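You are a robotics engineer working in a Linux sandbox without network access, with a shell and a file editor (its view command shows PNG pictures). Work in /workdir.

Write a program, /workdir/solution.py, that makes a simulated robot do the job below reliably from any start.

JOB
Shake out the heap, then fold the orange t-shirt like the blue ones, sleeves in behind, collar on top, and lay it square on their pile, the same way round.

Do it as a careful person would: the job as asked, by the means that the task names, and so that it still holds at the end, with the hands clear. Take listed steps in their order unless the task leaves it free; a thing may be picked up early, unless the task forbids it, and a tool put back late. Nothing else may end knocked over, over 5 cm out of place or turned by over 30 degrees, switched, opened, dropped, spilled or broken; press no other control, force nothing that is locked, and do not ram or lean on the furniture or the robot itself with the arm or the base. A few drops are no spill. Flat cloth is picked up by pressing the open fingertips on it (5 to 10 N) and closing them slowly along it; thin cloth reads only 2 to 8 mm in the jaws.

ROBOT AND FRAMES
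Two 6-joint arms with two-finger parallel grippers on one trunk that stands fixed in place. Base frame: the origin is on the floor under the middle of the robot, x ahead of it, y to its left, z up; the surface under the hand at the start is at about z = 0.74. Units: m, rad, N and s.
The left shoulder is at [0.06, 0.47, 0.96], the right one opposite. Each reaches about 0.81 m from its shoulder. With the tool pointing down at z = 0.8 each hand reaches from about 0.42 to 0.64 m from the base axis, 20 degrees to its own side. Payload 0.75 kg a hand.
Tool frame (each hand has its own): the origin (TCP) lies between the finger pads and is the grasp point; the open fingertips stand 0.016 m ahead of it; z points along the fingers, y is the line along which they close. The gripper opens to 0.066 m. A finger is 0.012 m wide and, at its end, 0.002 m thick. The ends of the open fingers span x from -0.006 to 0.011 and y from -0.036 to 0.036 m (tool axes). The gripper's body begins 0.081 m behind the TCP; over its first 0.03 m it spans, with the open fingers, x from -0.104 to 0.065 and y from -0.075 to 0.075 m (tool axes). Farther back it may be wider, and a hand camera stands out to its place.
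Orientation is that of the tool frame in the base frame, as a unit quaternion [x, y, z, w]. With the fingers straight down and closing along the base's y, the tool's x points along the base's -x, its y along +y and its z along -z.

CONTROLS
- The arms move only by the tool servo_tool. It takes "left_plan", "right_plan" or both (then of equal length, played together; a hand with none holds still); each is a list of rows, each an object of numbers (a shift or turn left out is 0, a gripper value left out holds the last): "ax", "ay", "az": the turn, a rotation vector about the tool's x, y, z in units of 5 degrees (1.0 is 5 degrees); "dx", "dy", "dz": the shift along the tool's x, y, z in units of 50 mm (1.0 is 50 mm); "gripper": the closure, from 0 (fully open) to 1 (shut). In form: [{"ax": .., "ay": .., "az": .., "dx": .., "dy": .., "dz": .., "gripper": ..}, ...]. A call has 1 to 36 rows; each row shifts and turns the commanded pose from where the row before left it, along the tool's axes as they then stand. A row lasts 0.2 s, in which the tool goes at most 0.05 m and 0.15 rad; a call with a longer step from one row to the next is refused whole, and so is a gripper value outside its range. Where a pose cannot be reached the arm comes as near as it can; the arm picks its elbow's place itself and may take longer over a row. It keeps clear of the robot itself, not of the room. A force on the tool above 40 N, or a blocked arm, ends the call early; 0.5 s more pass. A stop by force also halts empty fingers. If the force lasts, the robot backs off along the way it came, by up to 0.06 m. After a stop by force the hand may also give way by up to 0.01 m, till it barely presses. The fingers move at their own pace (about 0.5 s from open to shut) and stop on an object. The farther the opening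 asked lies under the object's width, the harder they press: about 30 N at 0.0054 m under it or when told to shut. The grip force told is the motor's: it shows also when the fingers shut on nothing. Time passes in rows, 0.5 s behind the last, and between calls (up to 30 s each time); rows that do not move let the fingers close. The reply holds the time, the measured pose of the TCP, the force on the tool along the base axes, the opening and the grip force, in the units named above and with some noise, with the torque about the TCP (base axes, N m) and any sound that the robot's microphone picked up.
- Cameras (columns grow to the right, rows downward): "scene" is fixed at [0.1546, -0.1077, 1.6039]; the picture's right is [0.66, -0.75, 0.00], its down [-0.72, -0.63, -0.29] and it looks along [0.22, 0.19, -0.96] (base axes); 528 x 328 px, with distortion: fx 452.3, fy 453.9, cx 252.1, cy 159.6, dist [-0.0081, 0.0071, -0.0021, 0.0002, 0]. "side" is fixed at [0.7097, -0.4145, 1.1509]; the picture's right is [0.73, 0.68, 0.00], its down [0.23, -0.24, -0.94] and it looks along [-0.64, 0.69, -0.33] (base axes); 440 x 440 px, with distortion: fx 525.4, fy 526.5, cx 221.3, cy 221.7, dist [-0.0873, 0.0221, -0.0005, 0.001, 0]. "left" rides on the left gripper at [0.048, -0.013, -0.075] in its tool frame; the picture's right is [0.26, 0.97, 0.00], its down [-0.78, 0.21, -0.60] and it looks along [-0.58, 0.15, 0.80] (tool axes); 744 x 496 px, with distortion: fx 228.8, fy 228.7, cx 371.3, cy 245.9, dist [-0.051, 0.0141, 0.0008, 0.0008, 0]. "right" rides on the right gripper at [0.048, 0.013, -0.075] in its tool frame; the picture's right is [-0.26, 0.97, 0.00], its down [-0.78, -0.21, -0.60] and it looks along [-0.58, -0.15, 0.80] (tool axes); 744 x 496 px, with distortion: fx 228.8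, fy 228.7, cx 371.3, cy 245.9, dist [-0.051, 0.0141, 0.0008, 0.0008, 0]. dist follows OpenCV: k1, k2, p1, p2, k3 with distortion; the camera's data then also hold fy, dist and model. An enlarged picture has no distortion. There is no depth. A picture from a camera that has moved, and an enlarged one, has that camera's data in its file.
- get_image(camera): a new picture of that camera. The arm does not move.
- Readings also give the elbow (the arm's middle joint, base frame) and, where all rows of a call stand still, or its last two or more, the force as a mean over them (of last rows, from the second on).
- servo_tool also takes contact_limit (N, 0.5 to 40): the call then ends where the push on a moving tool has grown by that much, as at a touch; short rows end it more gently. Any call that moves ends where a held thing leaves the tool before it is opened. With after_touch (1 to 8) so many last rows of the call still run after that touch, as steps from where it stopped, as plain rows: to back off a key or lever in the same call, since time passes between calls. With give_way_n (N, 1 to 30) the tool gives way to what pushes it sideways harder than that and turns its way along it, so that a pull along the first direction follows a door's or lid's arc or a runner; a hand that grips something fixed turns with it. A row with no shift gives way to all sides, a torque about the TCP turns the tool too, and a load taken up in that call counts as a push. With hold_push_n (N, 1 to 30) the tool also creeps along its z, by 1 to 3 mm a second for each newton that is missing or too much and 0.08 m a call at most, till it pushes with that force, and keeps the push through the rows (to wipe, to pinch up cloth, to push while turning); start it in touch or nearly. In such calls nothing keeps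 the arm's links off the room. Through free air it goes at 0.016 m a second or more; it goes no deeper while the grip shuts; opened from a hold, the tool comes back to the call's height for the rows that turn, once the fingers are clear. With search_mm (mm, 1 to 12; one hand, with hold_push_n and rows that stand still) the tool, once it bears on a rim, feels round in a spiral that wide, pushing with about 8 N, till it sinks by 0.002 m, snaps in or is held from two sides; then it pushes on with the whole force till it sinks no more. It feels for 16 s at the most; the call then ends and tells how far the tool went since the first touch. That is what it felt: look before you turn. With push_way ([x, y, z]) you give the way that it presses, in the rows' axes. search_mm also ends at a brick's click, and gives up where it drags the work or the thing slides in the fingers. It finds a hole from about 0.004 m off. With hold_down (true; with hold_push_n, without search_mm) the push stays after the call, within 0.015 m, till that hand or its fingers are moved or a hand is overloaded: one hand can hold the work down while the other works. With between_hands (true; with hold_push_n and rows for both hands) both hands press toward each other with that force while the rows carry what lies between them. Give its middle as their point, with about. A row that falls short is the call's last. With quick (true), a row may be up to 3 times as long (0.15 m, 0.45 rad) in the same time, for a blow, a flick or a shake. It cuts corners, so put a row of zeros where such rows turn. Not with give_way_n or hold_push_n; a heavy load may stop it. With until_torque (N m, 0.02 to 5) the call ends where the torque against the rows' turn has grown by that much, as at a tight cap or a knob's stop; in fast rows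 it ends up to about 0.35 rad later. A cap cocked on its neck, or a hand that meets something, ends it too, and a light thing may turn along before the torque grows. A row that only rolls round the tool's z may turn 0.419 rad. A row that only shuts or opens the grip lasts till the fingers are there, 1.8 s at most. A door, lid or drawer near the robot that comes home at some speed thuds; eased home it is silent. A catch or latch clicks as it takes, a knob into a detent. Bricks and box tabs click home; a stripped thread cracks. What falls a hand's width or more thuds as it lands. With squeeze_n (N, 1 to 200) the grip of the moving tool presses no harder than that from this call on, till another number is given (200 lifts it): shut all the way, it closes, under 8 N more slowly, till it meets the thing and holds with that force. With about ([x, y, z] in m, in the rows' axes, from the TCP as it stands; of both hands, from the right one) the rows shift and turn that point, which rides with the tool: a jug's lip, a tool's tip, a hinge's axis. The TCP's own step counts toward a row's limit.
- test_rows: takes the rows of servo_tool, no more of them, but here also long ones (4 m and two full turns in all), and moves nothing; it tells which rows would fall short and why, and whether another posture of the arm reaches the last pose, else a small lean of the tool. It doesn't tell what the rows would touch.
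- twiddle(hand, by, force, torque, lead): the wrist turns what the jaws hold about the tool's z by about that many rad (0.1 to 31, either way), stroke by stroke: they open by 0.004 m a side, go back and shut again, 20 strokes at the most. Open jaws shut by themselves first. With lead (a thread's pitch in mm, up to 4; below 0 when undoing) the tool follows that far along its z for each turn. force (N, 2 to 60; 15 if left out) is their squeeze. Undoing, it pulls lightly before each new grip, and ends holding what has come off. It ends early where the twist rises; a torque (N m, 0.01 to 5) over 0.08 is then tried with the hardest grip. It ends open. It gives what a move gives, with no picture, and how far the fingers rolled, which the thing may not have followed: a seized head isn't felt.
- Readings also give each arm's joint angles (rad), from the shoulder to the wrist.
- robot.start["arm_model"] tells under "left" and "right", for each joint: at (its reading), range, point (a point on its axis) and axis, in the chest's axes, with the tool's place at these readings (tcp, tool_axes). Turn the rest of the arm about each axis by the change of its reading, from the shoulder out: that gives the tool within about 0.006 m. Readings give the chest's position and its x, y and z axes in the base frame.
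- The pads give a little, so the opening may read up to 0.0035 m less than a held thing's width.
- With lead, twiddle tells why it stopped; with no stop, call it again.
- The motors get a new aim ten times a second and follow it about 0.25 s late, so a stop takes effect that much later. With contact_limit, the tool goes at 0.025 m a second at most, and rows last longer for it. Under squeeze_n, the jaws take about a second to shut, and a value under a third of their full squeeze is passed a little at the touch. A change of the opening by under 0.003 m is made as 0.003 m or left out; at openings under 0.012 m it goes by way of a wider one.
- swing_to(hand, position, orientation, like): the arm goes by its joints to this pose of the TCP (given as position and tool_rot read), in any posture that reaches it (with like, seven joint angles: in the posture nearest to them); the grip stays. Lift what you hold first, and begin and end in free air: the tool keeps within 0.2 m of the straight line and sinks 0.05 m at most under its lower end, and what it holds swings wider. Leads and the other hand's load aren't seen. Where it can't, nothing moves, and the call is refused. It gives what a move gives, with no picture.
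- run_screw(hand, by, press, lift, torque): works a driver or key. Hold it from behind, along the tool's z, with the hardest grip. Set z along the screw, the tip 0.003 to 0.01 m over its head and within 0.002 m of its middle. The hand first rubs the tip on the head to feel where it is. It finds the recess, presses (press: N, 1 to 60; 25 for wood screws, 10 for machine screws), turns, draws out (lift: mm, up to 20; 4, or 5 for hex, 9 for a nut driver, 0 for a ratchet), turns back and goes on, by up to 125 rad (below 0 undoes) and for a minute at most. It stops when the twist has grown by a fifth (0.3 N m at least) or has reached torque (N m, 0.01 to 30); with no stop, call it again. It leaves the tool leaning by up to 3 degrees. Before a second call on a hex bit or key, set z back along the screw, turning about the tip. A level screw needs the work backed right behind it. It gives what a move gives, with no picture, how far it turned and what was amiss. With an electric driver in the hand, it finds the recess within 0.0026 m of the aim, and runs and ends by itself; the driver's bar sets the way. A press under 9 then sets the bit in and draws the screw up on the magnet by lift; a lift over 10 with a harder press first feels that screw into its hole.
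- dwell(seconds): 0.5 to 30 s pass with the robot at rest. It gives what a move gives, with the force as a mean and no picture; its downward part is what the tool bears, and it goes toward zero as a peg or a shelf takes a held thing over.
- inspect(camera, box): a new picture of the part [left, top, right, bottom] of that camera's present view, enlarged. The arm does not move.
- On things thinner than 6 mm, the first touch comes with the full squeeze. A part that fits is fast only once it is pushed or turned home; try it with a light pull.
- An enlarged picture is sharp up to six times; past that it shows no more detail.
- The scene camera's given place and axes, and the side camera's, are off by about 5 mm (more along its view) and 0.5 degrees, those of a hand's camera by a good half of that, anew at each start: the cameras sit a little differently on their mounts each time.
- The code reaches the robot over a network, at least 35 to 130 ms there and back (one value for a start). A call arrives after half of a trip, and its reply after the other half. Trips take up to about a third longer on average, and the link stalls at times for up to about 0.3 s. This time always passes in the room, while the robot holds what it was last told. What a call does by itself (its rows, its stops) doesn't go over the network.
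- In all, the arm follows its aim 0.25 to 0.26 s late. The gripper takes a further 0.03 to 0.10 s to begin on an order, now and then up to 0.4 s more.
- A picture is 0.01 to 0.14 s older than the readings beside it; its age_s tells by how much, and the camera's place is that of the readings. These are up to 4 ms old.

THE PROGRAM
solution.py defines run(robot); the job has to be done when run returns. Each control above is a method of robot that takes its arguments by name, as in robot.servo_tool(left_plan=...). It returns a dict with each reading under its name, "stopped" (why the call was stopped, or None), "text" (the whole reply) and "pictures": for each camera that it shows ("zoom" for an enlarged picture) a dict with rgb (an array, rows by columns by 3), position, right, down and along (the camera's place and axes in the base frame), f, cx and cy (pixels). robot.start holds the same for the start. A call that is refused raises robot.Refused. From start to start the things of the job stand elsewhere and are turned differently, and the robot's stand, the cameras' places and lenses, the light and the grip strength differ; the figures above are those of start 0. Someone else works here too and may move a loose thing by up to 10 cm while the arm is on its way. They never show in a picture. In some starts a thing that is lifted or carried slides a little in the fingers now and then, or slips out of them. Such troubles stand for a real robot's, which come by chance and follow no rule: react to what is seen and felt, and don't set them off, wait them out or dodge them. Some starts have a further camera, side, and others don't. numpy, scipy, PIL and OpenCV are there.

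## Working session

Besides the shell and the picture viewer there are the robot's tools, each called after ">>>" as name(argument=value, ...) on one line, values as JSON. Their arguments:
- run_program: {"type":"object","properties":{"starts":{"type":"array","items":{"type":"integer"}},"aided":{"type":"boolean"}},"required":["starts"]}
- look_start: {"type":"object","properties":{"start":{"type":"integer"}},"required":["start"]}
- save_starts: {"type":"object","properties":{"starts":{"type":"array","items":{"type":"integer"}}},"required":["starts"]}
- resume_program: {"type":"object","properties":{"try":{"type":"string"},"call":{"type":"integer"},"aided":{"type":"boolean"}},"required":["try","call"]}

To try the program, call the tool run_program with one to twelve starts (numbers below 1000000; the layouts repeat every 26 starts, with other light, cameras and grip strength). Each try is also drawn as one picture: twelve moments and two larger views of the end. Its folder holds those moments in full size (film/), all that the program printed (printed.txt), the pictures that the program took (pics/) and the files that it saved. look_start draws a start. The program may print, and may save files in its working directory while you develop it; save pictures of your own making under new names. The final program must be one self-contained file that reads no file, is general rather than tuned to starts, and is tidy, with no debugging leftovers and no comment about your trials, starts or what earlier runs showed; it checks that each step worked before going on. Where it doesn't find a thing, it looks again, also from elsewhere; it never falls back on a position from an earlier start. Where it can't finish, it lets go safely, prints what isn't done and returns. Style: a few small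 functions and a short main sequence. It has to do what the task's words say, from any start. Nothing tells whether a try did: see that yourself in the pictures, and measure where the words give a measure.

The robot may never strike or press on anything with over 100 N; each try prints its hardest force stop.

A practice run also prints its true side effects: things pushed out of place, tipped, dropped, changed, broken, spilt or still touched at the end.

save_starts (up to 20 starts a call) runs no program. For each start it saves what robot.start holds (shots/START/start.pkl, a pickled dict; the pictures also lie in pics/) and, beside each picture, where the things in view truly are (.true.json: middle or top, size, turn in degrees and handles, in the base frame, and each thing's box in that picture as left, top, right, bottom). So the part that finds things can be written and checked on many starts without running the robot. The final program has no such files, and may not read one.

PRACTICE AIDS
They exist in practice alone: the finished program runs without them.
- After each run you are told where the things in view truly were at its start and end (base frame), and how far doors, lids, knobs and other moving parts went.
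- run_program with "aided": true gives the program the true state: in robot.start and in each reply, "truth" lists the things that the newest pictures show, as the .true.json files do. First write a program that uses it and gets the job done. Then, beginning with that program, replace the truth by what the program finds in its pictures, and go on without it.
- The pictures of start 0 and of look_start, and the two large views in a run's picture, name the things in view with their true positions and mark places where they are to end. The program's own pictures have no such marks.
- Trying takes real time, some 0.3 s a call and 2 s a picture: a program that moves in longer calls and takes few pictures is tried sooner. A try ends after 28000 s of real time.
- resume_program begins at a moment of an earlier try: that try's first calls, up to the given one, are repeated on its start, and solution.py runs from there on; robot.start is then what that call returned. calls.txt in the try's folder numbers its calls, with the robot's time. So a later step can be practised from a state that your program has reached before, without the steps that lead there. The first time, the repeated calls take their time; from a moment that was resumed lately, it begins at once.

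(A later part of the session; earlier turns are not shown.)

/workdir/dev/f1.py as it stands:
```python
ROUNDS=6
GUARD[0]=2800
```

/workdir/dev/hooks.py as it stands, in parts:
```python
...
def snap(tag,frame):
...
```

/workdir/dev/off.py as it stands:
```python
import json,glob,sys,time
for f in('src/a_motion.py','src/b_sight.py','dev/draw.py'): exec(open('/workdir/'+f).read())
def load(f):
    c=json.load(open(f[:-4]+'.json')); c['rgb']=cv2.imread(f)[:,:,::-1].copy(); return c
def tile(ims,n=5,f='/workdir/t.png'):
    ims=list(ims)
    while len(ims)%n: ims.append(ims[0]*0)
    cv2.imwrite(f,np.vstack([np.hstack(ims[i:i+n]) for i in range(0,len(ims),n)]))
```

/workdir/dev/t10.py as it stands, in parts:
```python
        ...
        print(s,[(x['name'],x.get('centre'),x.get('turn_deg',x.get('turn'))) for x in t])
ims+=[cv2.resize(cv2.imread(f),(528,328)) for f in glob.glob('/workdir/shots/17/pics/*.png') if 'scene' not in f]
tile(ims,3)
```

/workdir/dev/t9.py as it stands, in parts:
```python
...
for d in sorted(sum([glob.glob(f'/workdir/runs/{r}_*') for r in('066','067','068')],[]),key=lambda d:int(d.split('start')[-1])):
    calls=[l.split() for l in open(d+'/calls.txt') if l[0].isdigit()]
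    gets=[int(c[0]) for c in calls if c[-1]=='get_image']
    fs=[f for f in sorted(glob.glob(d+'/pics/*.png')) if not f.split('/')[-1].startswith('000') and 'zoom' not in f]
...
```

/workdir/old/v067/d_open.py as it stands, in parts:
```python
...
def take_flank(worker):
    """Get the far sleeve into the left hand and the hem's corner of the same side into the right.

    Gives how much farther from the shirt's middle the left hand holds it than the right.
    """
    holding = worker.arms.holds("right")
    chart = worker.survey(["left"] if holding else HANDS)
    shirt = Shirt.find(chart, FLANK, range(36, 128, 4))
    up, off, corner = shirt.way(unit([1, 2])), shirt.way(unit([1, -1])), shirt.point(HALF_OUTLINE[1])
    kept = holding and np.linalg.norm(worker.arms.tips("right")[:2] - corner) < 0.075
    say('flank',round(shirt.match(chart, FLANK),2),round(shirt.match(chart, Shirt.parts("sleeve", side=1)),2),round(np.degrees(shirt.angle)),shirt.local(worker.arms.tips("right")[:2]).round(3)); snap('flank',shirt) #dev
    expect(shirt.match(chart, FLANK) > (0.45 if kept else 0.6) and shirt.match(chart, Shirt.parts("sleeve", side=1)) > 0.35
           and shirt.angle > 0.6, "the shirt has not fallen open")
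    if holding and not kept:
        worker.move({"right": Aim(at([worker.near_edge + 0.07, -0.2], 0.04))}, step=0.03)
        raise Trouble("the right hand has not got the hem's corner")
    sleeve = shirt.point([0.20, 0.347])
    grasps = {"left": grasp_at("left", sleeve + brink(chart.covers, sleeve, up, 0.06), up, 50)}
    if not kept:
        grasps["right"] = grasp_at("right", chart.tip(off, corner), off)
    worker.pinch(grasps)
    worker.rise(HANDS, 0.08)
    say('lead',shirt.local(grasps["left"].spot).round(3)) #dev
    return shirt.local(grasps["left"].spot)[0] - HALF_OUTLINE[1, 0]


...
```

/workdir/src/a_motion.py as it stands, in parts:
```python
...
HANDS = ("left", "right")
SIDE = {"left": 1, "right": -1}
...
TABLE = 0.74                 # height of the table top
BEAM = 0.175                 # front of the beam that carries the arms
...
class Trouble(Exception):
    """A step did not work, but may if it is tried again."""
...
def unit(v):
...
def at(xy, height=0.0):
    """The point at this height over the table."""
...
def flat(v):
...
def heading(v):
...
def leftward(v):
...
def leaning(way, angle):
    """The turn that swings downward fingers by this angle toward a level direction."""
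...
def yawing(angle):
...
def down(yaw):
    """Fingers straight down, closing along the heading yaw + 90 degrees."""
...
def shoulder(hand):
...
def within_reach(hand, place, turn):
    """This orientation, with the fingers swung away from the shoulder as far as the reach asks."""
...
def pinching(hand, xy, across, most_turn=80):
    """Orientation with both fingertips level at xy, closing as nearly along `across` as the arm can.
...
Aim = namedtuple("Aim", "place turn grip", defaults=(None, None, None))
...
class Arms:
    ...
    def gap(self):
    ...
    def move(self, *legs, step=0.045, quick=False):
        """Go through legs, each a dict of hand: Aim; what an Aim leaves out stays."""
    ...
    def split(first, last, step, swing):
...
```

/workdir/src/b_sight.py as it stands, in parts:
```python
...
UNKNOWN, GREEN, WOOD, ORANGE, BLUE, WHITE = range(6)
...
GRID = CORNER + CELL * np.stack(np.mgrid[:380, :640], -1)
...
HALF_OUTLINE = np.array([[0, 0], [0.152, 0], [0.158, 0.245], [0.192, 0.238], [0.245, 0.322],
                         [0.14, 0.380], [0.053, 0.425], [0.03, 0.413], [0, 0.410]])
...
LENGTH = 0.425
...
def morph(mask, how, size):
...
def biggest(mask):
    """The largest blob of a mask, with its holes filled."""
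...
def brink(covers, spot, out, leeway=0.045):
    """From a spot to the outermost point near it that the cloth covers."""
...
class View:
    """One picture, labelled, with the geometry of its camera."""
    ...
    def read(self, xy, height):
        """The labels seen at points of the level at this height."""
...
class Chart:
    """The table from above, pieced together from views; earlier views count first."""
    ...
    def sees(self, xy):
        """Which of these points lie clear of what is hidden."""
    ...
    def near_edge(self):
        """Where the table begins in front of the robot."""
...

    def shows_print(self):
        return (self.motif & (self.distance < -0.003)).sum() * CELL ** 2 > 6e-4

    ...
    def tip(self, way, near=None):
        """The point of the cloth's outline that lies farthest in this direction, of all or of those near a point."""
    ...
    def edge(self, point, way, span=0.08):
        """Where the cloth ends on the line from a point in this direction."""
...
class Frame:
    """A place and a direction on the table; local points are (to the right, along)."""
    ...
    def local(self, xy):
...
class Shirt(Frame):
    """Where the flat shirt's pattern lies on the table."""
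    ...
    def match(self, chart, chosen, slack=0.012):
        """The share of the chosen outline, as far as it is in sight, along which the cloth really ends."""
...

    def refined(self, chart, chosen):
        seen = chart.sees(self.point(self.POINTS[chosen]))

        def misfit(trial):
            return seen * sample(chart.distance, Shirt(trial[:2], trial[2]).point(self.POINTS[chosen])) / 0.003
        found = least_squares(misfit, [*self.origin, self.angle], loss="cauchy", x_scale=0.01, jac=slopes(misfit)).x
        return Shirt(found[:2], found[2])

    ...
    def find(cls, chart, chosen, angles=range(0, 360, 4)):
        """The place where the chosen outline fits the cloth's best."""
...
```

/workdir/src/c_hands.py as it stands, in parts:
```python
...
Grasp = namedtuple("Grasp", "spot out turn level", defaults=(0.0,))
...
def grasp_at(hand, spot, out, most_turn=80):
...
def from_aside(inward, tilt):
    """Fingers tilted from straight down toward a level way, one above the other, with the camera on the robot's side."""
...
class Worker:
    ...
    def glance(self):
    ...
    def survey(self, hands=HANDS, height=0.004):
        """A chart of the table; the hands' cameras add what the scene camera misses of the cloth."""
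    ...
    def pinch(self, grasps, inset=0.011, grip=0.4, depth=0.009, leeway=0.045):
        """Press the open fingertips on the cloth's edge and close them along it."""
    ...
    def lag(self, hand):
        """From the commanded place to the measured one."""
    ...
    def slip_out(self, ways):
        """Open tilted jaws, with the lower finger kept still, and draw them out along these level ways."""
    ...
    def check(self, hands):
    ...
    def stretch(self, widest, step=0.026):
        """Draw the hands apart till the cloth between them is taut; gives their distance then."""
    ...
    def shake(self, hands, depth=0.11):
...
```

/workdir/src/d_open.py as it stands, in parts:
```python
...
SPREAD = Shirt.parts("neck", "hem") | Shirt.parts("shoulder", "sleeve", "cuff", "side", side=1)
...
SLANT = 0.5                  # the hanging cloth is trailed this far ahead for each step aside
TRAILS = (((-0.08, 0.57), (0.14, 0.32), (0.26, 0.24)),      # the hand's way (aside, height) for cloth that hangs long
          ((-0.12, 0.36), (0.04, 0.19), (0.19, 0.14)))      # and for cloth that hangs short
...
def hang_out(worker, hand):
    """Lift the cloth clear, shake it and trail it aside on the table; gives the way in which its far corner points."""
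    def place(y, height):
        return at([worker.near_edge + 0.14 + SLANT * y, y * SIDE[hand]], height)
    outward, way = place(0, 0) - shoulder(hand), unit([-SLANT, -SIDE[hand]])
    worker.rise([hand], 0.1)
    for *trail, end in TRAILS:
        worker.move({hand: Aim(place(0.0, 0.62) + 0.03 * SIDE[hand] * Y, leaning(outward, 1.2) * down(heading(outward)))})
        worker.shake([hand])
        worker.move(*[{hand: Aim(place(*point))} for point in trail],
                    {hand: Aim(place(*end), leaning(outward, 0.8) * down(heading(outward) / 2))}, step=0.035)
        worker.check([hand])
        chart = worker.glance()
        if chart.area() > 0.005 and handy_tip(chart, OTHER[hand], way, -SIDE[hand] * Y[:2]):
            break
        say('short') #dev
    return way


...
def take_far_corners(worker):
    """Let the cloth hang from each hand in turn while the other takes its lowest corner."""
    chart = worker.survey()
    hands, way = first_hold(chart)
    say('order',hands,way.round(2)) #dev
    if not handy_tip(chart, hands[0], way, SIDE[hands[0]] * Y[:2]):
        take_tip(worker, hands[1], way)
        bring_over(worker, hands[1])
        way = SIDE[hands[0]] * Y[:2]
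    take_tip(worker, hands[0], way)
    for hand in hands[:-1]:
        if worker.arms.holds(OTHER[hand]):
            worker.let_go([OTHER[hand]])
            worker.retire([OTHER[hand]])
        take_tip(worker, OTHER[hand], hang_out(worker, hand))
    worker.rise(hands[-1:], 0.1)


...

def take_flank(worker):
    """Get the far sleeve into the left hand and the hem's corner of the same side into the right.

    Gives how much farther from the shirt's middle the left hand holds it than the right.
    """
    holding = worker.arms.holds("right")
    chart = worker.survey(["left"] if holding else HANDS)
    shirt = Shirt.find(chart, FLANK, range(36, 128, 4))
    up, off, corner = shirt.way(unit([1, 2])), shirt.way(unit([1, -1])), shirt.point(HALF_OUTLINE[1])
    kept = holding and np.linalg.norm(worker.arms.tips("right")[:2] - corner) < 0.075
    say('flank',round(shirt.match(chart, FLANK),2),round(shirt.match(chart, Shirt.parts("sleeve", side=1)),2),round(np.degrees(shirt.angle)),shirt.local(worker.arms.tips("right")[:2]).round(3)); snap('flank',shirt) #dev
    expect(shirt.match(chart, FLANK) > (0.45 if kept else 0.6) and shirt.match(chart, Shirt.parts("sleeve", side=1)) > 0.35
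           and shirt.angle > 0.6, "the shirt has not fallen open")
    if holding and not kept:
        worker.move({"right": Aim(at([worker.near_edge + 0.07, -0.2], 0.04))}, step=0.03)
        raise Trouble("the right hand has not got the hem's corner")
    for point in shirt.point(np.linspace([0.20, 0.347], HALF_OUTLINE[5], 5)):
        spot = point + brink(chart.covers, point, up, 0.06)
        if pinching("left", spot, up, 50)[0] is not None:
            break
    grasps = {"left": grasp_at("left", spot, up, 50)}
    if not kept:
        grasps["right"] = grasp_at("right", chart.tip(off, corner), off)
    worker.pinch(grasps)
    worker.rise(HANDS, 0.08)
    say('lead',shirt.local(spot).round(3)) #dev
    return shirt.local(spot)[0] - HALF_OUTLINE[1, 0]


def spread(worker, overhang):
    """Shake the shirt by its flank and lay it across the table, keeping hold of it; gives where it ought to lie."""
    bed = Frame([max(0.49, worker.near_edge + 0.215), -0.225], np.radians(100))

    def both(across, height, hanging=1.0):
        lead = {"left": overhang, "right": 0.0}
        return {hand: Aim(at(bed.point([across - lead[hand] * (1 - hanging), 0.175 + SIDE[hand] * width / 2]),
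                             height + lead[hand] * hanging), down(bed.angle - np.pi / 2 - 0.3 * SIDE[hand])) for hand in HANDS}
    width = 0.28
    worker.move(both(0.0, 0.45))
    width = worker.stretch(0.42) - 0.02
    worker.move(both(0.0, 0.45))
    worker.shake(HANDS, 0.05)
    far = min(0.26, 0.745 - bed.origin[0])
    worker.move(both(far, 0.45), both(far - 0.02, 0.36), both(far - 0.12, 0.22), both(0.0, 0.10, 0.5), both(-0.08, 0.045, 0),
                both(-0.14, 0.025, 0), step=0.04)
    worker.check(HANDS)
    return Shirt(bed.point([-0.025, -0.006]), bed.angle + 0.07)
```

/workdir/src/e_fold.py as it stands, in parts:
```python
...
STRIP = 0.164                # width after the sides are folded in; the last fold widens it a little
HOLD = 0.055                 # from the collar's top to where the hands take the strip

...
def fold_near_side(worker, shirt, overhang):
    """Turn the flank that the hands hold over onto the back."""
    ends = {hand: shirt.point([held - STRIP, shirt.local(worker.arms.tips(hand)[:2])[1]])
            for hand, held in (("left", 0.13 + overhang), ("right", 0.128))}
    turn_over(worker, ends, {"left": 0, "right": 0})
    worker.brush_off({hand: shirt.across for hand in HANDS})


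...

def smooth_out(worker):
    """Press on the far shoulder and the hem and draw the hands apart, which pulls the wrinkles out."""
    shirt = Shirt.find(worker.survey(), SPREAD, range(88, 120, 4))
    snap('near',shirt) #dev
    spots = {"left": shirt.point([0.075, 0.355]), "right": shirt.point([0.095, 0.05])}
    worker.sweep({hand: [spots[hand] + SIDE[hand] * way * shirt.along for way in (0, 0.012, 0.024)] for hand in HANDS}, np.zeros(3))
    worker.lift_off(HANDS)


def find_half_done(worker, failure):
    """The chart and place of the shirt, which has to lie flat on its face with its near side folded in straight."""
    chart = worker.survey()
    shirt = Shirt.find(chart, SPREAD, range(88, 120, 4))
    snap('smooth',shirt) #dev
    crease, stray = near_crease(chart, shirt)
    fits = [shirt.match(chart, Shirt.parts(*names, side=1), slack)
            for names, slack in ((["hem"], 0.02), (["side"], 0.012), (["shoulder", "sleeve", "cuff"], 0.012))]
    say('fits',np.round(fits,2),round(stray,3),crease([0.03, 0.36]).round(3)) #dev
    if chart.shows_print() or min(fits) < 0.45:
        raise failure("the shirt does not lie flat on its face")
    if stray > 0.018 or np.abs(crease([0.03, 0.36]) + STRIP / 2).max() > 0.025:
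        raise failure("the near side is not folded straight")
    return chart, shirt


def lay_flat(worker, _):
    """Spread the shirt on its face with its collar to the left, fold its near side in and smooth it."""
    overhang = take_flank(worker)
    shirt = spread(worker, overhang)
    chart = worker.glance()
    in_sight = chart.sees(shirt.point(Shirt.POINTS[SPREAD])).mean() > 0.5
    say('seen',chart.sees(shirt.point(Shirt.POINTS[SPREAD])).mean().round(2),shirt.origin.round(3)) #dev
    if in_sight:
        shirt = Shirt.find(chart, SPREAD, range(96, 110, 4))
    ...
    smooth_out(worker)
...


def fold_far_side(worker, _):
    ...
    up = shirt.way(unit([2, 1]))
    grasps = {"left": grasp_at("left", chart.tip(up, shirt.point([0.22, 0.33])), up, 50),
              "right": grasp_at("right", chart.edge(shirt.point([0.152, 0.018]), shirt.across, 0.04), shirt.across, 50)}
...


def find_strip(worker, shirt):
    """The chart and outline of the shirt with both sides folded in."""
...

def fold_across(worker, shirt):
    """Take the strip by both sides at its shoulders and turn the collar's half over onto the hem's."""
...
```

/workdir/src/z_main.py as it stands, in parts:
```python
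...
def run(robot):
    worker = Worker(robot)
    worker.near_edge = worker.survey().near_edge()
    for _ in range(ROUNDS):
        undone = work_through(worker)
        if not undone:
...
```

View /workdir/t.png

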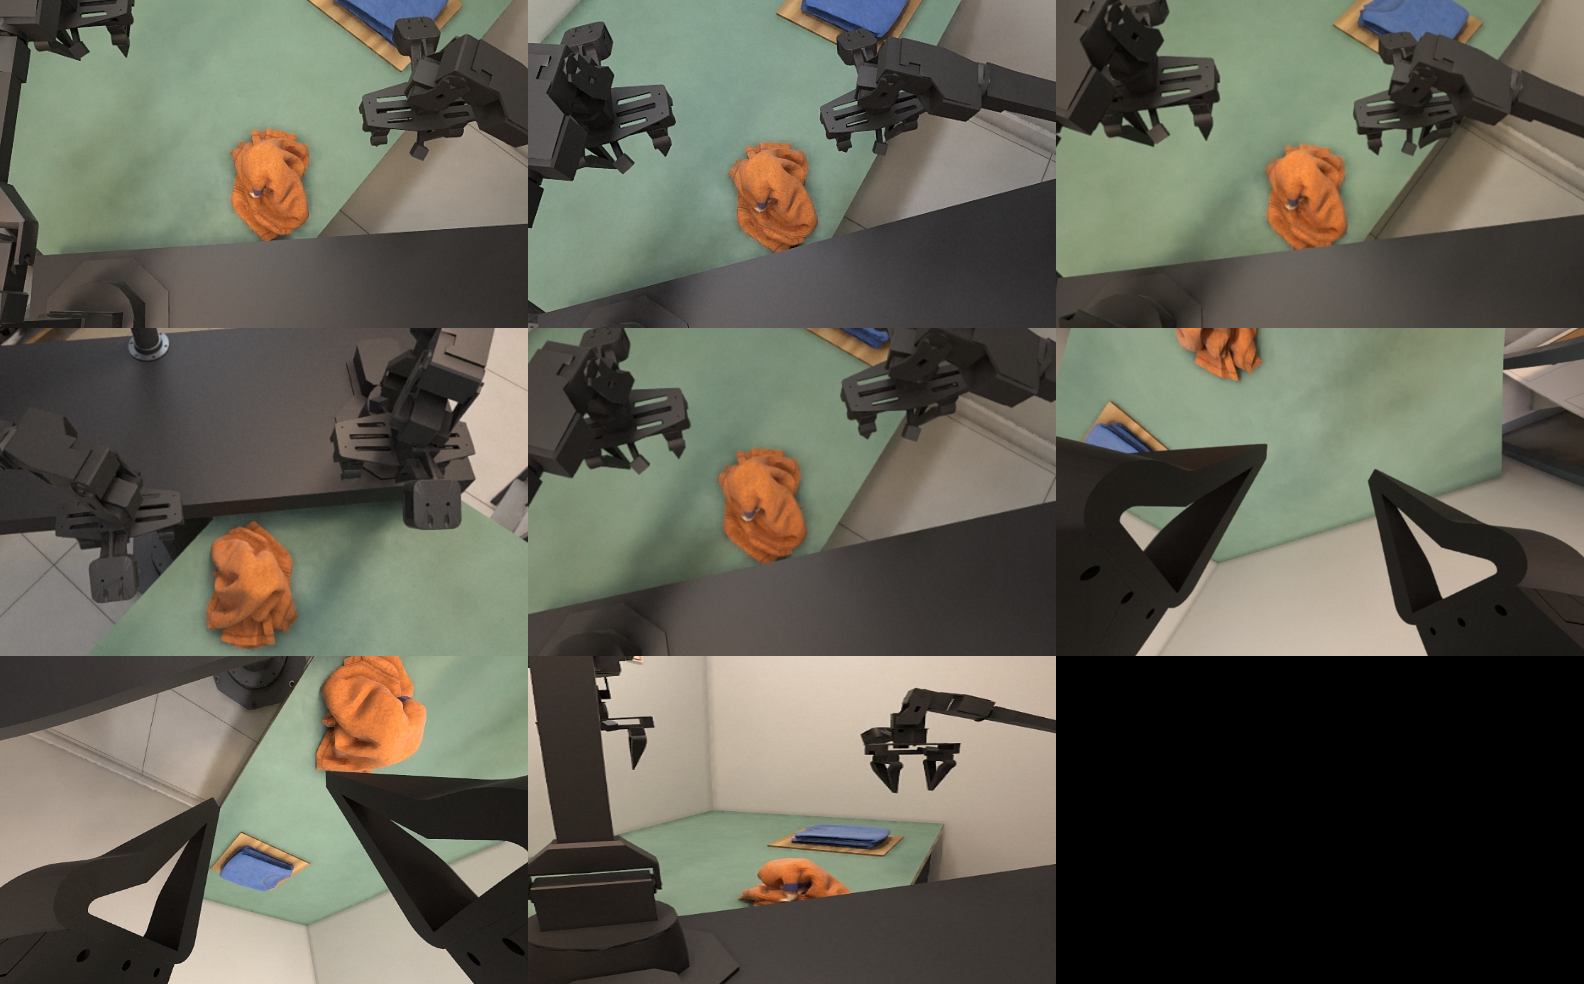

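```bash
cd /workdir; python3 - <<'E'
def sub(p,a,b):
    s=open(p).read(); assert s.count(a)==1,(p,a,s.count(a)); open(p,'w').write(s.replace(a,b))
# ---- sight
sub('src/b_sight.py','''    def shows_print(self):''','''    def roomy(self):
        """Whether the table reaches to the near right of the robot, where the shirt is laid out."""
        return GRID[biggest(morph(self.table | self.cloth, cv2.MORPH_OPEN, 9))].sum(1).min(initial=1) < 0.18

    def shows_print(self):''')
sub('src/b_sight.py','''    def refined(self, chart, chosen):''','''    def sleeve_tucked(self, chart, least):
        """Whether the right sleeve is seen to end less than this far from the shirt's middle."""
        return chart.sees(self.point(HALF_OUTLINE[4:5])).all() and self.local(chart.outline)[:, 0].max(initial=0) < least

    def refined(self, chart, chosen):''')
# ---- opening
s=open('src/d_open.py').read()
a=s.index('def spread(worker, overhang):')
s=s[:a]+'''def spread(worker, overhang):
    """Shake the shirt by its flank and lay it on its face across the table, keeping hold of it; gives where it lies."""
    bed = Frame([max(0.49, worker.near_edge + 0.215), -0.225], np.radians(100))
    expected, far = Shirt(bed.point([-0.025, -0.006]), bed.angle + 0.07), min(0.26, 0.745 - bed.origin[0])

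    def both(across, height, hanging=1.0):
        lead = {"left": overhang, "right": 0.0}
        return {hand: Aim(at(bed.point([across - lead[hand] * (1 - hanging), 0.175 + SIDE[hand] * width / 2]),
                             height + lead[hand] * hanging), down(bed.angle - np.pi / 2 - 0.3 * SIDE[hand])) for hand in HANDS}
    width = 0.28
    worker.move(both(0.0, 0.45))
    width = worker.stretch(0.42) - 0.02
    for _ in range(3):
        worker.move(both(0.0, 0.45))
        worker.shake(HANDS, 0.05)
        worker.move(both(far, 0.45), step=0.04)
        worker.move(both(far - 0.035, 0.37), both(far - 0.12, 0.225), both(0.0, 0.10, 0.5), both(-0.08, 0.045, 0),
                    both(-0.14, 0.025, 0), step=0.04)
        worker.check(HANDS)
        chart = worker.glance()
        shirt = Shirt.find(chart, SPREAD, range(96, 110, 4)); snap('spread',shirt) #dev
        say('spread',shirt.origin.round(3),round(np.degrees(shirt.angle)),round(shirt.match(chart,SPREAD,0.025),2),chart.shows_print(),'seen',chart.sees(expected.point(Shirt.POINTS[SPREAD])).mean().round(2),'ext',shirt.local(chart.outline)[:, 0].max().round(3)) #dev
        if chart.shows_print():
            break
        if chart.sees(expected.point(Shirt.POINTS[SPREAD])).mean() < 0.5:
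            return expected
        shirt = Shirt.find(chart, SPREAD, range(96, 110, 4))
        if shirt.match(chart, SPREAD, 0.025) > 0.55 and not shirt.sleeve_tucked(chart, 0.213):
            return shirt
    raise Trouble("the shirt does not lie flat on its face")
'''
open('src/d_open.py','w').write(s)
sub('src/d_open.py','''    for point in shirt.point(np.linspace([0.20, 0.347], HALF_OUTLINE[5], 5)):
        spot = point + brink(chart.covers, point, up, 0.06)
        if pinching("left", spot, up, 50)[0] is not None:
            break
    grasps = {"left": grasp_at("left", spot, up, 50)}
''','''    grasps = {"left": sleeve_grasp(chart, shirt, shirt.point([0.20, 0.347]), up)}
''')
sub('src/d_open.py','''    say('lead',shirt.local(spot).round(3)) #dev
    return shirt.local(spot)[0] - HALF_OUTLINE[1, 0]''','''    say('lead',shirt.local(grasps["left"].spot).round(3)) #dev
    return shirt.local(grasps["left"].spot)[0] - HALF_OUTLINE[1, 0]''')
sub('src/d_open.py','''def take_flank(worker):''','''def sleeve_grasp(chart, shirt, best, out):
    """The left hand's grasp of the far sleeve's edge at this point, or as much nearer the shoulder as its reach asks."""
    for point in np.linspace(best, shirt.point(HALF_OUTLINE[5]), 6):
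        spot = point + brink(chart.covers, point, out, 0.06)
        if pinching("left", spot, out, 50)[0] is not None:
            break
    return grasp_at("left", spot, out, 50)


def take_flank(worker):''')
# ---- folding
s=open('src/e_fold.py').read()
a=s.index('    shirt = spread(worker, overhang)\n'); b=s.index('    smooth_out(worker)\n    find_half_done')
s=s[:a]+'    fold_near_side(worker, spread(worker, overhang), overhang)\n'+s[b:]
open('src/e_fold.py','w').write(s)
sub('src/e_fold.py','(("left", 0.13 + overhang), ("right", 0.128))','(("left", 0.114 + overhang), ("right", 0.11))')
sub('src/e_fold.py','(["shoulder", "sleeve", "cuff"], 0.012))]','(["shoulder", "sleeve", "cuff"], 0.025))]')
sub('src/e_fold.py','''crease([0.03, 0.36]).round(3)) #dev
    if chart.shows_print() or min(fits) < 0.45:''','''crease([0.03, 0.36]).round(3),'ext',shirt.local(chart.outline)[:, 0].max().round(3)) #dev
    if chart.shows_print() or min(fits) < 0.45 or shirt.sleeve_tucked(chart, 0.2):''')
sub('src/e_fold.py','np.abs(crease([0.03, 0.36]) + STRIP / 2).max() > 0.025','np.abs(crease([0.03, 0.36]) + STRIP / 2).max() > 0.028')
sub('src/e_fold.py','''grasp_at("left", chart.tip(up, shirt.point([0.22, 0.33])), up, 50),''','''sleeve_grasp(chart, shirt, chart.tip(up, shirt.point([0.22, 0.31])), up),''')
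s=open('src/e_fold.py').read()
a=s.index('def fold_across(worker, shirt):')
s=s[:a]+'''def seen_tips(view, tips, out):
    """Where a view shows the fingertips that are read at this place and come from this side."""
    ahead, aside = np.mgrid[-40:61, -45:46] / 1000
    spots = tips[:2] + ahead[..., None] * out + aside[..., None] * leftward(out)
    finger = biggest(morph(np.isin(view.read(spots, tips[2] - TABLE), (UNKNOWN, WHITE)), cv2.MORPH_OPEN, 3))
    end = finger & (ahead < ahead[finger].min(initial=1) + 0.008)
    clear = 0.02 < finger.mean() < 0.3 and np.abs(ahead[end]).max() < 0.035 and np.ptp(aside[end]) < 0.025
    say('  tip',round(finger.mean(),2),clear,(spots[end].mean(0)-tips[:2]).round(3)) #dev
    return spots[end].mean(0) - 0.004 * out if clear else tips[:2]


def seen_hem(chart, expected):
    """The middle of the strip's hem, as far as the chart shows it, near the frame in which it is expected."""
    across, along = expected.local(chart.outline).T
    sides = [across[(np.abs(along - 0.025) < 0.015) & (np.abs(across - side) < 0.045)] for side in (-STRIP / 2, STRIP / 2)]
    end = along[(np.abs(across) < 0.04) & (np.abs(along) < 0.04)]
    return expected.point([np.mean([np.median(side) for side in sides]) if min(map(len, sides)) > 4 else 0,
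                           np.median(end) if len(end) > 9 else 0])


def ways_to_hem(worker, strip):
    """For each hand, how far across and along the strip it has to go to lay its shoulder on the hem."""
    view, arms = worker.view("scene"), worker.arms
    tips = {hand: strip.local(seen_tips(view, arms.tips(hand), SIDE[hand] * strip.across)) for hand in HANDS}
    expected = strip.point([0, strip.local(np.array([NEAREST, strip.origin[1]]))[1] + HOLD + 0.017 - LENGTH])
    hem = strip.local(seen_hem(Chart([view]), Frame(expected, strip.angle)))
    say('hem at',(hem-strip.local(expected)).round(3),'tips',tips['left'].round(3),tips['right'].round(3)); snap('half',strip) #dev
    return {hand: hem - [(tips["left"][0] + tips["right"][0]) / 2, tips[hand][1] + 0.003] for hand in HANDS}


def fold_across(worker, shirt):
    """Take the strip by both sides at its shoulders and turn the collar's half over onto the hem's."""
    chart, strip = find_strip(worker, shirt)
    grasps = {}
    for hand in HANDS:
        out = SIDE[hand] * strip.across
        spot = chart.edge(strip.point([SIDE[hand] * strip.width / 2, strip.length / 2 - HOLD]), out)
        grasps[hand] = Grasp(spot, out, from_aside(-out, 8))
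    worker.pinch(grasps, inset=0.015, grip=0.25, depth=0.006)
    middle = sum(worker.arms.aim[hand].place[:2] for hand in HANDS) / 2
    width = np.linalg.norm(grasps["left"].spot - grasps["right"].spot) + 0.004
    bases = {hand: middle + width / 2 * grasps[hand].out for hand in HANDS}

    def leg(ahead, height, roll, tilt=70, swing=0.0):
        return {hand: Aim(at(bases[hand] - ahead * strip.along, height),
                          yawing(swing * SIDE[hand]) * from_aside(-grasps[hand].out, tilt) * yawing(-SIDE[hand] * np.radians(roll)))
                for hand in HANDS}
    back = NEAREST - middle[0]
    say('gap',round(width,3),round(worker.arms.gap()+0.04,3)) #dev
    worker.move(leg(back / 2, 0.06, 5, 45), leg(back, 0.09, 40), leg(back + 0.03, 0.11, 80), leg(back + 0.10, 0.115, 115),
                leg(back + 0.19, 0.11, 135), step=0.03)
    worker.check(HANDS)
    bases = {hand: worker.arms.aim[hand].place[:2] + strip.way(way) + (worker.lag(hand)[:2] @ strip.along) * strip.along
             for hand, way in ways_to_hem(worker, strip).items()}
    worker.move(leg(-0.05, 0.09, 145, 66, 0.1), leg(-0.01, 0.055, 145, 60, 0.15), leg(0.0, 0.03, 145, 52, 0.15), step=0.03)
    worker.check(HANDS)
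    worker.slip_out({hand: grasp.out for hand, grasp in grasps.items()})
    return Frame(strip.origin, strip.angle - np.pi)
'''
s=s.replace('''HOLD = 0.055 ''','''NEAREST = BEAM + 0.09        # how near the robot the hands draw the strip
HOLD = 0.055 ''')
open('src/e_fold.py','w').write(s)
E
cat > dev/t11.py <<'E'
exec(open('/workdir/dev/off.py').read())
for f in('c_hands','d_open','e_fold'): exec(open('/workdir/src/%s.py'%f).read())
import pickle,types
say=lambda *a:print('  ',*a,end=''); snap=lambda *a:0
for r in pickle.load(open('/workdir/dev/half.pkl','rb')):
    s=r['strip']; strip=Frame(s[:2],np.radians(s[2])); v=View(load(r['pic']))
    tips={h:r['pos'][k]-0.015*flat(SIDE[h]*strip.across)-0.005*Z for k,h in enumerate(HANDS)}
    w=types.SimpleNamespace(view=lambda c:v,arms=types.SimpleNamespace(tips=lambda h:tips[h]))
    print(r['name'],end=''); ways=ways_to_hem(w,strip)
    end={h:r['pos'][k][:2]-r['err'][k][:2]+strip.way(ways[h])+(r['err'][k][:2]@strip.along)*strip.along for k,h in enumerate(HANDS)}
    print(' new-old',*[np.round(1000*(end[h]-r['pos2'][k][:2])) for k,h in enumerate(HANDS)])
# roomy
vals=[]
for d in sorted(glob.glob('/workdir/runs/06[4-8]_*')):
    fs=[f for f in sorted(glob.glob(d+'/pics/*scene.png')) if not f.split('/')[-1].startswith('000')]
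    if fs: c=Chart([View(load(fs[0]))]); vals.append((round(GRID[biggest(morph(c.table|c.cloth,cv2.MORPH_OPEN,9))].sum(1).min(),2),d[-3:]))
print(sorted(vals)[-8:],len(vals))
for s in(17,43,69,95,121):
    P=lambda n:View(load(glob.glob(f'/workdir/shots/{s}/pics/*{n}.png')[0]))
    print(s,[round(GRID[biggest(morph(c.table|c.cloth,cv2.MORPH_OPEN,9))].sum(1).min(),2) for c in(Chart([P('scene')]),Chart([P('scene'),P('right')]))])
# hang_out reach
for near in(.195,.245,.295):
  for hand in HANDS:
    place=lambda y,h:at([near+0.14+SLANT*y,y*SIDE[hand]],h); o=place(0,0)-shoulder(hand)
    for T in TRAILS:
      out=[]
      for lean in(1.2,1.0,0.8):
        res=''
        for a,b in zip(T,T[1:]):
          for k in(0,.25,.5,.75,1):
            try: within_reach(hand,place(*(np.array(a)+k*(np.array(b)-a))),leaning(o,lean)*down(heading(o))); res+='.'
            except Trouble: res+='X'
        out.append(res)
      print(near,hand,out)
E
python3 dev/t11.py | sed 's/ \+/ /g' | cut -c1-200 | head -70
```

```text
77 tip 0.25 True [-0.012 0.001] tip 0.26 True [ 0.003 -0.004] hem at [0.01 0.006] tips [0.068 0.04 ] [-0.069 0.025] new-old [17. 16.] [1. 7.]
78 tip 0.2 True [-0.004 0.007] tip 0.17 True [ 0.026 -0.006] hem at [0.007 0.003] tips [0.063 0.014] [-0.069 -0.014] new-old [ 4. 19.] [-24. 8.]
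79 tip 0.18 True [-0.001 0.014] tip 0.24 True [-0.006 -0.003] hem at [-0.004 -0.002] tips [0.074 0.012] [-0.073 0.018] new-old [13. 1.] [17. -8.]
80 tip 0.13 True [0.011 0.022] tip 0.36 False [-0.01 0.006] hem at [-0.002 0.003] tips [ 0.069 -0. ] [-0.083 0.01 ] new-old [-1. 10.] [8. 6.]
81 tip 0.15 True [0.014 0.018] tip 0.23 True [-0.001 -0.006] hem at [-0.002 0.005] tips [ 0.073 -0.007] [-0.079 0.009] new-old [-4. 4.] [10. -4.]
82 tip 0.24 True [0.005 0.008] tip 0.18 True [ 0.002 -0.013] hem at [ 0.003 -0.003] tips [0.077 0.013] [-0.083 0.016] new-old [ 6. 15.] [ 9. -0.]
83 tip 0.3 False [-0.013 -0.002] tip 0.19 True [-0.008 -0.008] hem at [-0.001 0.01 ] tips [ 0.088 -0.004] [-0.086 0.006] new-old [9. 2.] [17. -5.]
85 tip 0.29 True [-0.017 0.002] tip 0.23 True [-0.027 -0.007] hem at [0. 0.] tips [0.068 0.066] [-0.07 0.075] new-old [69. 3.] [80. -1.]
87 tip 0.17 True [0.006 0.017] tip 0.32 False [-0.005 0.004] hem at [0.002 0.003] tips [0.075 0.032] [-0.077 0.037] new-old [2. 8.] [8. 0.]
88 tip 0.09 True [0.031 0.024] tip 0.23 True [0.014 0.003] hem at [-0.006 0.002] tips [ 0.076 -0.015] [-0.064 0.002] new-old [-23. -7.] [ -9. -15.]
89 tip 0.15 True [0.012 0.011] tip 0.19 True [ 0.013 -0.008] hem at [ 0.001 -0. ] tips [ 0.079 -0.011] [-0.065 -0.012] new-old [-3. 1.] [-7. -6.]
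89 tip 0.15 True [0.013 0.011] tip 0.19 True [ 0.014 -0.007] hem at [0.001 0.007] tips [ 0.082 -0.018] [-0.065 -0.019] new-old [-7. 1.] [-13. -8.]
90 tip 0.12 True [0.024 0.024] tip 0.34 False [-0.008 0.003] hem at [-0.009 -0.006] tips [ 0.082 -0.001] [-0.074 0.011] new-old [-10. 0.] [ 1. -18.]
91 tip 0.23 True [0.011 0.007] tip 0.19 True [ 0.01 -0.017] hem at [ 0.008 -0.012] tips [0.082 0.012] [-0.081 0.013] new-old [-5. 17.] [-3. 4.]
92 tip 0.18 False [0.014 0.018] tip 0.2 True [ 0.004 -0.012] hem at [0. 0.] tips [0.089 0.02 ] [-0.07 0.013] new-old [38. -1.] [ 35. -12.]
94 tip 0.18 True [0.009 0.014] tip 0.21 True [ 0.011 -0.011] hem at [-0.008 -0.008] tips [0.094 0.011] [-0.077 0.012] new-old [ 3. -12.] [ -0. -20.]
94 tip 0.17 True [0.01 0.013] tip 0.2 True [ 0.011 -0.011] hem at [-0.003 -0.016] tips [0.082 0.009] [-0.075 0.008] new-old [-4. 2.] [ -7. -16.]
96 tip 0.19 True [-0.017 0.007] tip 0.16 True [ 0.01 -0.016] hem at [ 0.005 -0.002] tips [0.077 0.003] [-0.069 -0.018] new-old [25. 6.] [-3. -4.]
97 tip 0.18 True [0.011 0.01 ] tip 0.19 True [ 0.005 -0.012] hem at [-0.004 -0.007] tips [0.073 0.001] [-0.065 0.001] new-old [-6. -2.] [ -2. -11.]
98 tip 0.16 True [0.004 0.016] tip 0.15 True [ 0.026 -0.001] hem at [ 0.002 -0.004] tips [0.07 0.05] [-0.074 0.025] new-old [ 0. 12.] [-24. -1.]
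99 tip 0.23 True [-0.011 0.007] tip 0.25 True [ 0.002 -0.004] hem at [0.004 0.004] tips [0.07 0.038] [-0.07 0.029] new-old [16. 10.] [3. 1.]
100 tip 0.21 True [0.009 0.001] tip 0.2 True [-0.008 -0.006] hem at [-0.007 -0.002] tips [0.077 0.012] [-0.067 0.029] new-old [ 0. -4.] [ 17. -19.]
101 tip 0.2 False [-0.013 0.004] tip 0.15 True [-0.011 -0.011] hem at [0.002 0.003] tips [ 0.083 -0.011] [-0.074 -0.001] new-old [8. 1.] [17. -6.]
102 tip 0.27 True [-0.004 0.001] tip 0.17 True [ 0.023 -0.018] hem at [ 0.025 -0.01 ] tips [0.066 0.07 ] [-0.082 0.044] new-old [ 4. 39.] [-23. 34.]
103 tip 0.3 False [-0.021 -0.001] tip 0.63 False [0.032 0.036] hem at [0. 0.] tips [ 0.08 -0.017] [-0.06 -0.016] new-old [148. -12.] [147. -16.]
103 tip 0.29 True [-0.022 -0.001] tip 0.63 False [0.031 0.036] hem at [0. 0.] tips [0.072 0.011] [-0.068 -0.011] new-old [169. -7.] [146. -5.]
104 tip 0.22 True [-0.01 0.005] tip 0.2 True [ 0.017 -0.009] hem at [0.006 0.007] tips [0.066 0.003] [-0.072 -0.022] new-old [13. 12.] [-12. 8.]
105 tip 0.16 True [0.006 0.016] tip 0.31 False [0.003 0.003] hem at [ 0.009 -0.005] tips [0.057 0.019] [-0.074 0.025] new-old [-3. 23.] [ 3. 15.]
106 tip 0.11 True [0.018 0.026] tip 0.4 False [-0.004 0.013] hem at [-0.003 0.001] tips [0.076 0.004] [-0.082 0.017] new-old [-10. 9.] [4. 1.]
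107 tip 0.18 True [0.019 0.013] tip 0.2 True [ 0.005 -0.01 ] hem at [0. 0.] tips [ 0.074 -0.016] [-0.073 0.002] new-old [14. 2.] [27. -5.]
108 tip 0.14 True [0.005 0.018] tip 0.24 True [ 0.001 -0.002] hem at [0.011 0.002] tips [0.065 0.022] [-0.074 0.029] new-old [-3. 20.] [ 2. 14.]
111 tip 0.29 True [-0.005 -0. ] tip 0.27 True [-0.015 -0.003] hem at [-0.001 0.016] tips [0.065 0.068] [-0.069 0.079] new-old [7. 1.] [18. -6.]
112 tip 0.12 True [0.027 0.027] tip 0.19 False [ 0.016 -0.021] hem at [ 0.009 -0.012] tips [ 0.08 -0. ] [-0.078 0.022] new-old [-23. 16.] [-1. 9.]
113 tip 0.22 True [0.001 0.008] tip 0.27 True [-0.014 -0.005] hem at [-0.004 0.005] tips [0.068 0.017] [-0.062 0.029] new-old [ 9. -2.] [20. -9.]
[(np.float64(-0.15), 't61'), (np.float64(-0.12), '113'), (np.float64(-0.11), 't66'), (np.float64(-0.1), 't83'), (np.float64(-0.08), 't77'), (np.float64(-0.07), '101'), (np.float64(-0.03), 't94'), (np.
17 [np.float64(0.28), np.float64(0.27)]
43 [np.float64(0.28), np.float64(0.26)]
69 [np.float64(0.27), np.float64(0.27)]
95 [np.float64(0.28), np.float64(0.27)]
121 [np.float64(0.29), np.float64(0.26)]
0.195 left ['..........', '..........', '..........']
0.195 left ['...XXX....', '..........', '..........']
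0.195 right ['..........', '..........', '..........']
0.195 right ['...XXX....', '..........', '..........']
0.245 left ['..........', '..........', '..........']
0.245 left ['...XXX....', '..........', '..........']
0.245 right ['..........', '..........', '..........']
0.245 right ['...XXX....', '..........', '..........']
0.295 left ['..........', '..........', '..........']
0.295 left ['...X......', '..........', '..........']
0.295 right ['..........', '..........', '..........']
0.295 right ['...X......', '..........', '..........']
```

```bash
cd /workdir; python3 - <<'E'
def sub(p,a,b):
    s=open(p).read(); assert s.count(a)==1,(p,a,s.count(a)); open(p,'w').write(s.replace(a,b))
sub('src/e_fold.py','0.02 < finger.mean() < 0.3 and np.abs(ahead[end]).max() < 0.035 and np.ptp(aside[end]) < 0.025','0.02 < finger.mean() < 0.45 and np.abs(ahead[end]).max() < 0.035 and np.ptp(aside[end]) < 0.032')
sub('src/e_fold.py','tips[hand][1] + 0.003]','tips[hand][1]]')
sub('src/e_fold.py','''    bases = {hand: worker.arms.aim[hand].place[:2] + strip.way(way) + (worker.lag(hand)[:2] @ strip.along) * strip.along
             for hand, way in ways_to_hem(worker, strip).items()}
''','''    bases = {hand: worker.arms.aim[hand].place[:2] + strip.way(way) for hand, way in ways_to_hem(worker, strip).items()}
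''')
sub('src/d_open.py','*[{hand: Aim(place(*point))} for point in trail],','*[{hand: Aim(place(*point), leaning(outward, 1.0) * down(heading(outward)))} for point in trail],')
sub('src/z_main.py','''    worker.near_edge = worker.survey().near_edge()
    for _ in range(ROUNDS):
''','''    chart = worker.survey()
    if not chart.roomy() and not Chart([worker.view("right")]).roomy():
        print("Not done: the table leaves no room to spread the shirt within reach of both hands.")
        return
    worker.near_edge = chart.near_edge()
    for _ in range(ROUNDS):
''')
E
sed -i 's/+(r\[.err.\]\[k\]\[:2\]@strip.along)\*strip.along//' dev/t11.py; cat >> dev/t11.py <<'E'
print(sorted(vals)[-2:]); print(np.mean([r['err'] for r in pickle.load(open('/workdir/dev/half.pkl','rb'))],0))
E
python3 dev/t11.py > /tmp/o.txt; grep -c False /tmp/o.txt; grep False /tmp/o.txt | cut -c1-150; tail -3 /tmp/o.txt; python3 - <<'E'
exec(open('/workdir/dev/off.py').read())
for f in('c_hands','d_open','e_fold'): exec(open('/workdir/src/%s.py'%f).read())
num=lambda f:int([x for x in f.split('/')[-1].replace('.png','').split('_') if x.isdigit()][0])
for d in sorted(glob.glob('/workdir/runs/068_*')):
    calls=[l.split() for l in open(d+'/calls.txt') if l[0].isdigit()]
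    gets=[int(c[0]) for c in calls if c[-1]=='get_image']
    fs=[f for f in sorted(glob.glob(d+'/pics/*.png')) if not f.split('/')[-1].startswith('000') and 'zoom' not in f]
    pic=dict(zip(gets,fs)); n=num(sorted(glob.glob(d+'/snap_*_smooth.png'))[0])
    if 'scene' not in pic[n]: continue
    c=Chart([View(load(pic[n]))]); s=Shirt.find(c,SPREAD,range(88,120,4)); up=s.way(unit([2,1])); tip=c.tip(up,s.point([0.22,0.31]))
    g=sleeve_grasp(c,s,tip,up); print(d[-3:],s.local(tip).round(3),s.local(g.spot).round(3),s.sleeve_tucked(c,0.2),s.local(c.outline)[:,0].max().round(3))
E
printf 'ROUNDS=6\nGUARD[0]=2500\n' > dev/f1.py; ./mk dev/f1.py; mkdir -p old/v069; cp src/*.py old/v069/
```

```text
3
80     tip 0.13 True [0.011 0.022]     tip 0.36 False [-0.01   0.006]   hem at [-0.002  0.003] tips [ 0.069 -0.   ] [-0.083  0.01 ] new-old [-1. 10.] 
103     tip 0.3 True [-0.021 -0.001]     tip 0.63 False [0.032 0.036]   hem at [0. 0.] tips [0.075 0.004] [-0.06  -0.016] new-old [170.  -9.] [148. -1
103     tip 0.29 True [-0.022 -0.001]     tip 0.63 False [0.031 0.036]   hem at [0. 0.] tips [0.072 0.011] [-0.068 -0.011] new-old [169.  -7.] [146.  
[(np.float64(-0.03), 't94'), (np.float64(-0.01), '105')]
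[[-0.00361765 -0.00258824  0.00194118]
 [-0.00347059  0.00282353  0.00279412]]
104 [0.225 0.31 ] [0.226 0.31 ] False 0.229
105 [0.172 0.342] [0.173 0.343] True 0.188
108 [0.221 0.309] [0.221 0.309] False 0.227
110 [0.242 0.32 ] [0.206 0.347] False 0.242
112 [0.228 0.304] [0.228 0.304] False 0.232
113 [0.187 0.325] [0.187 0.325] False 0.208
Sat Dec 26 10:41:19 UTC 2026
```

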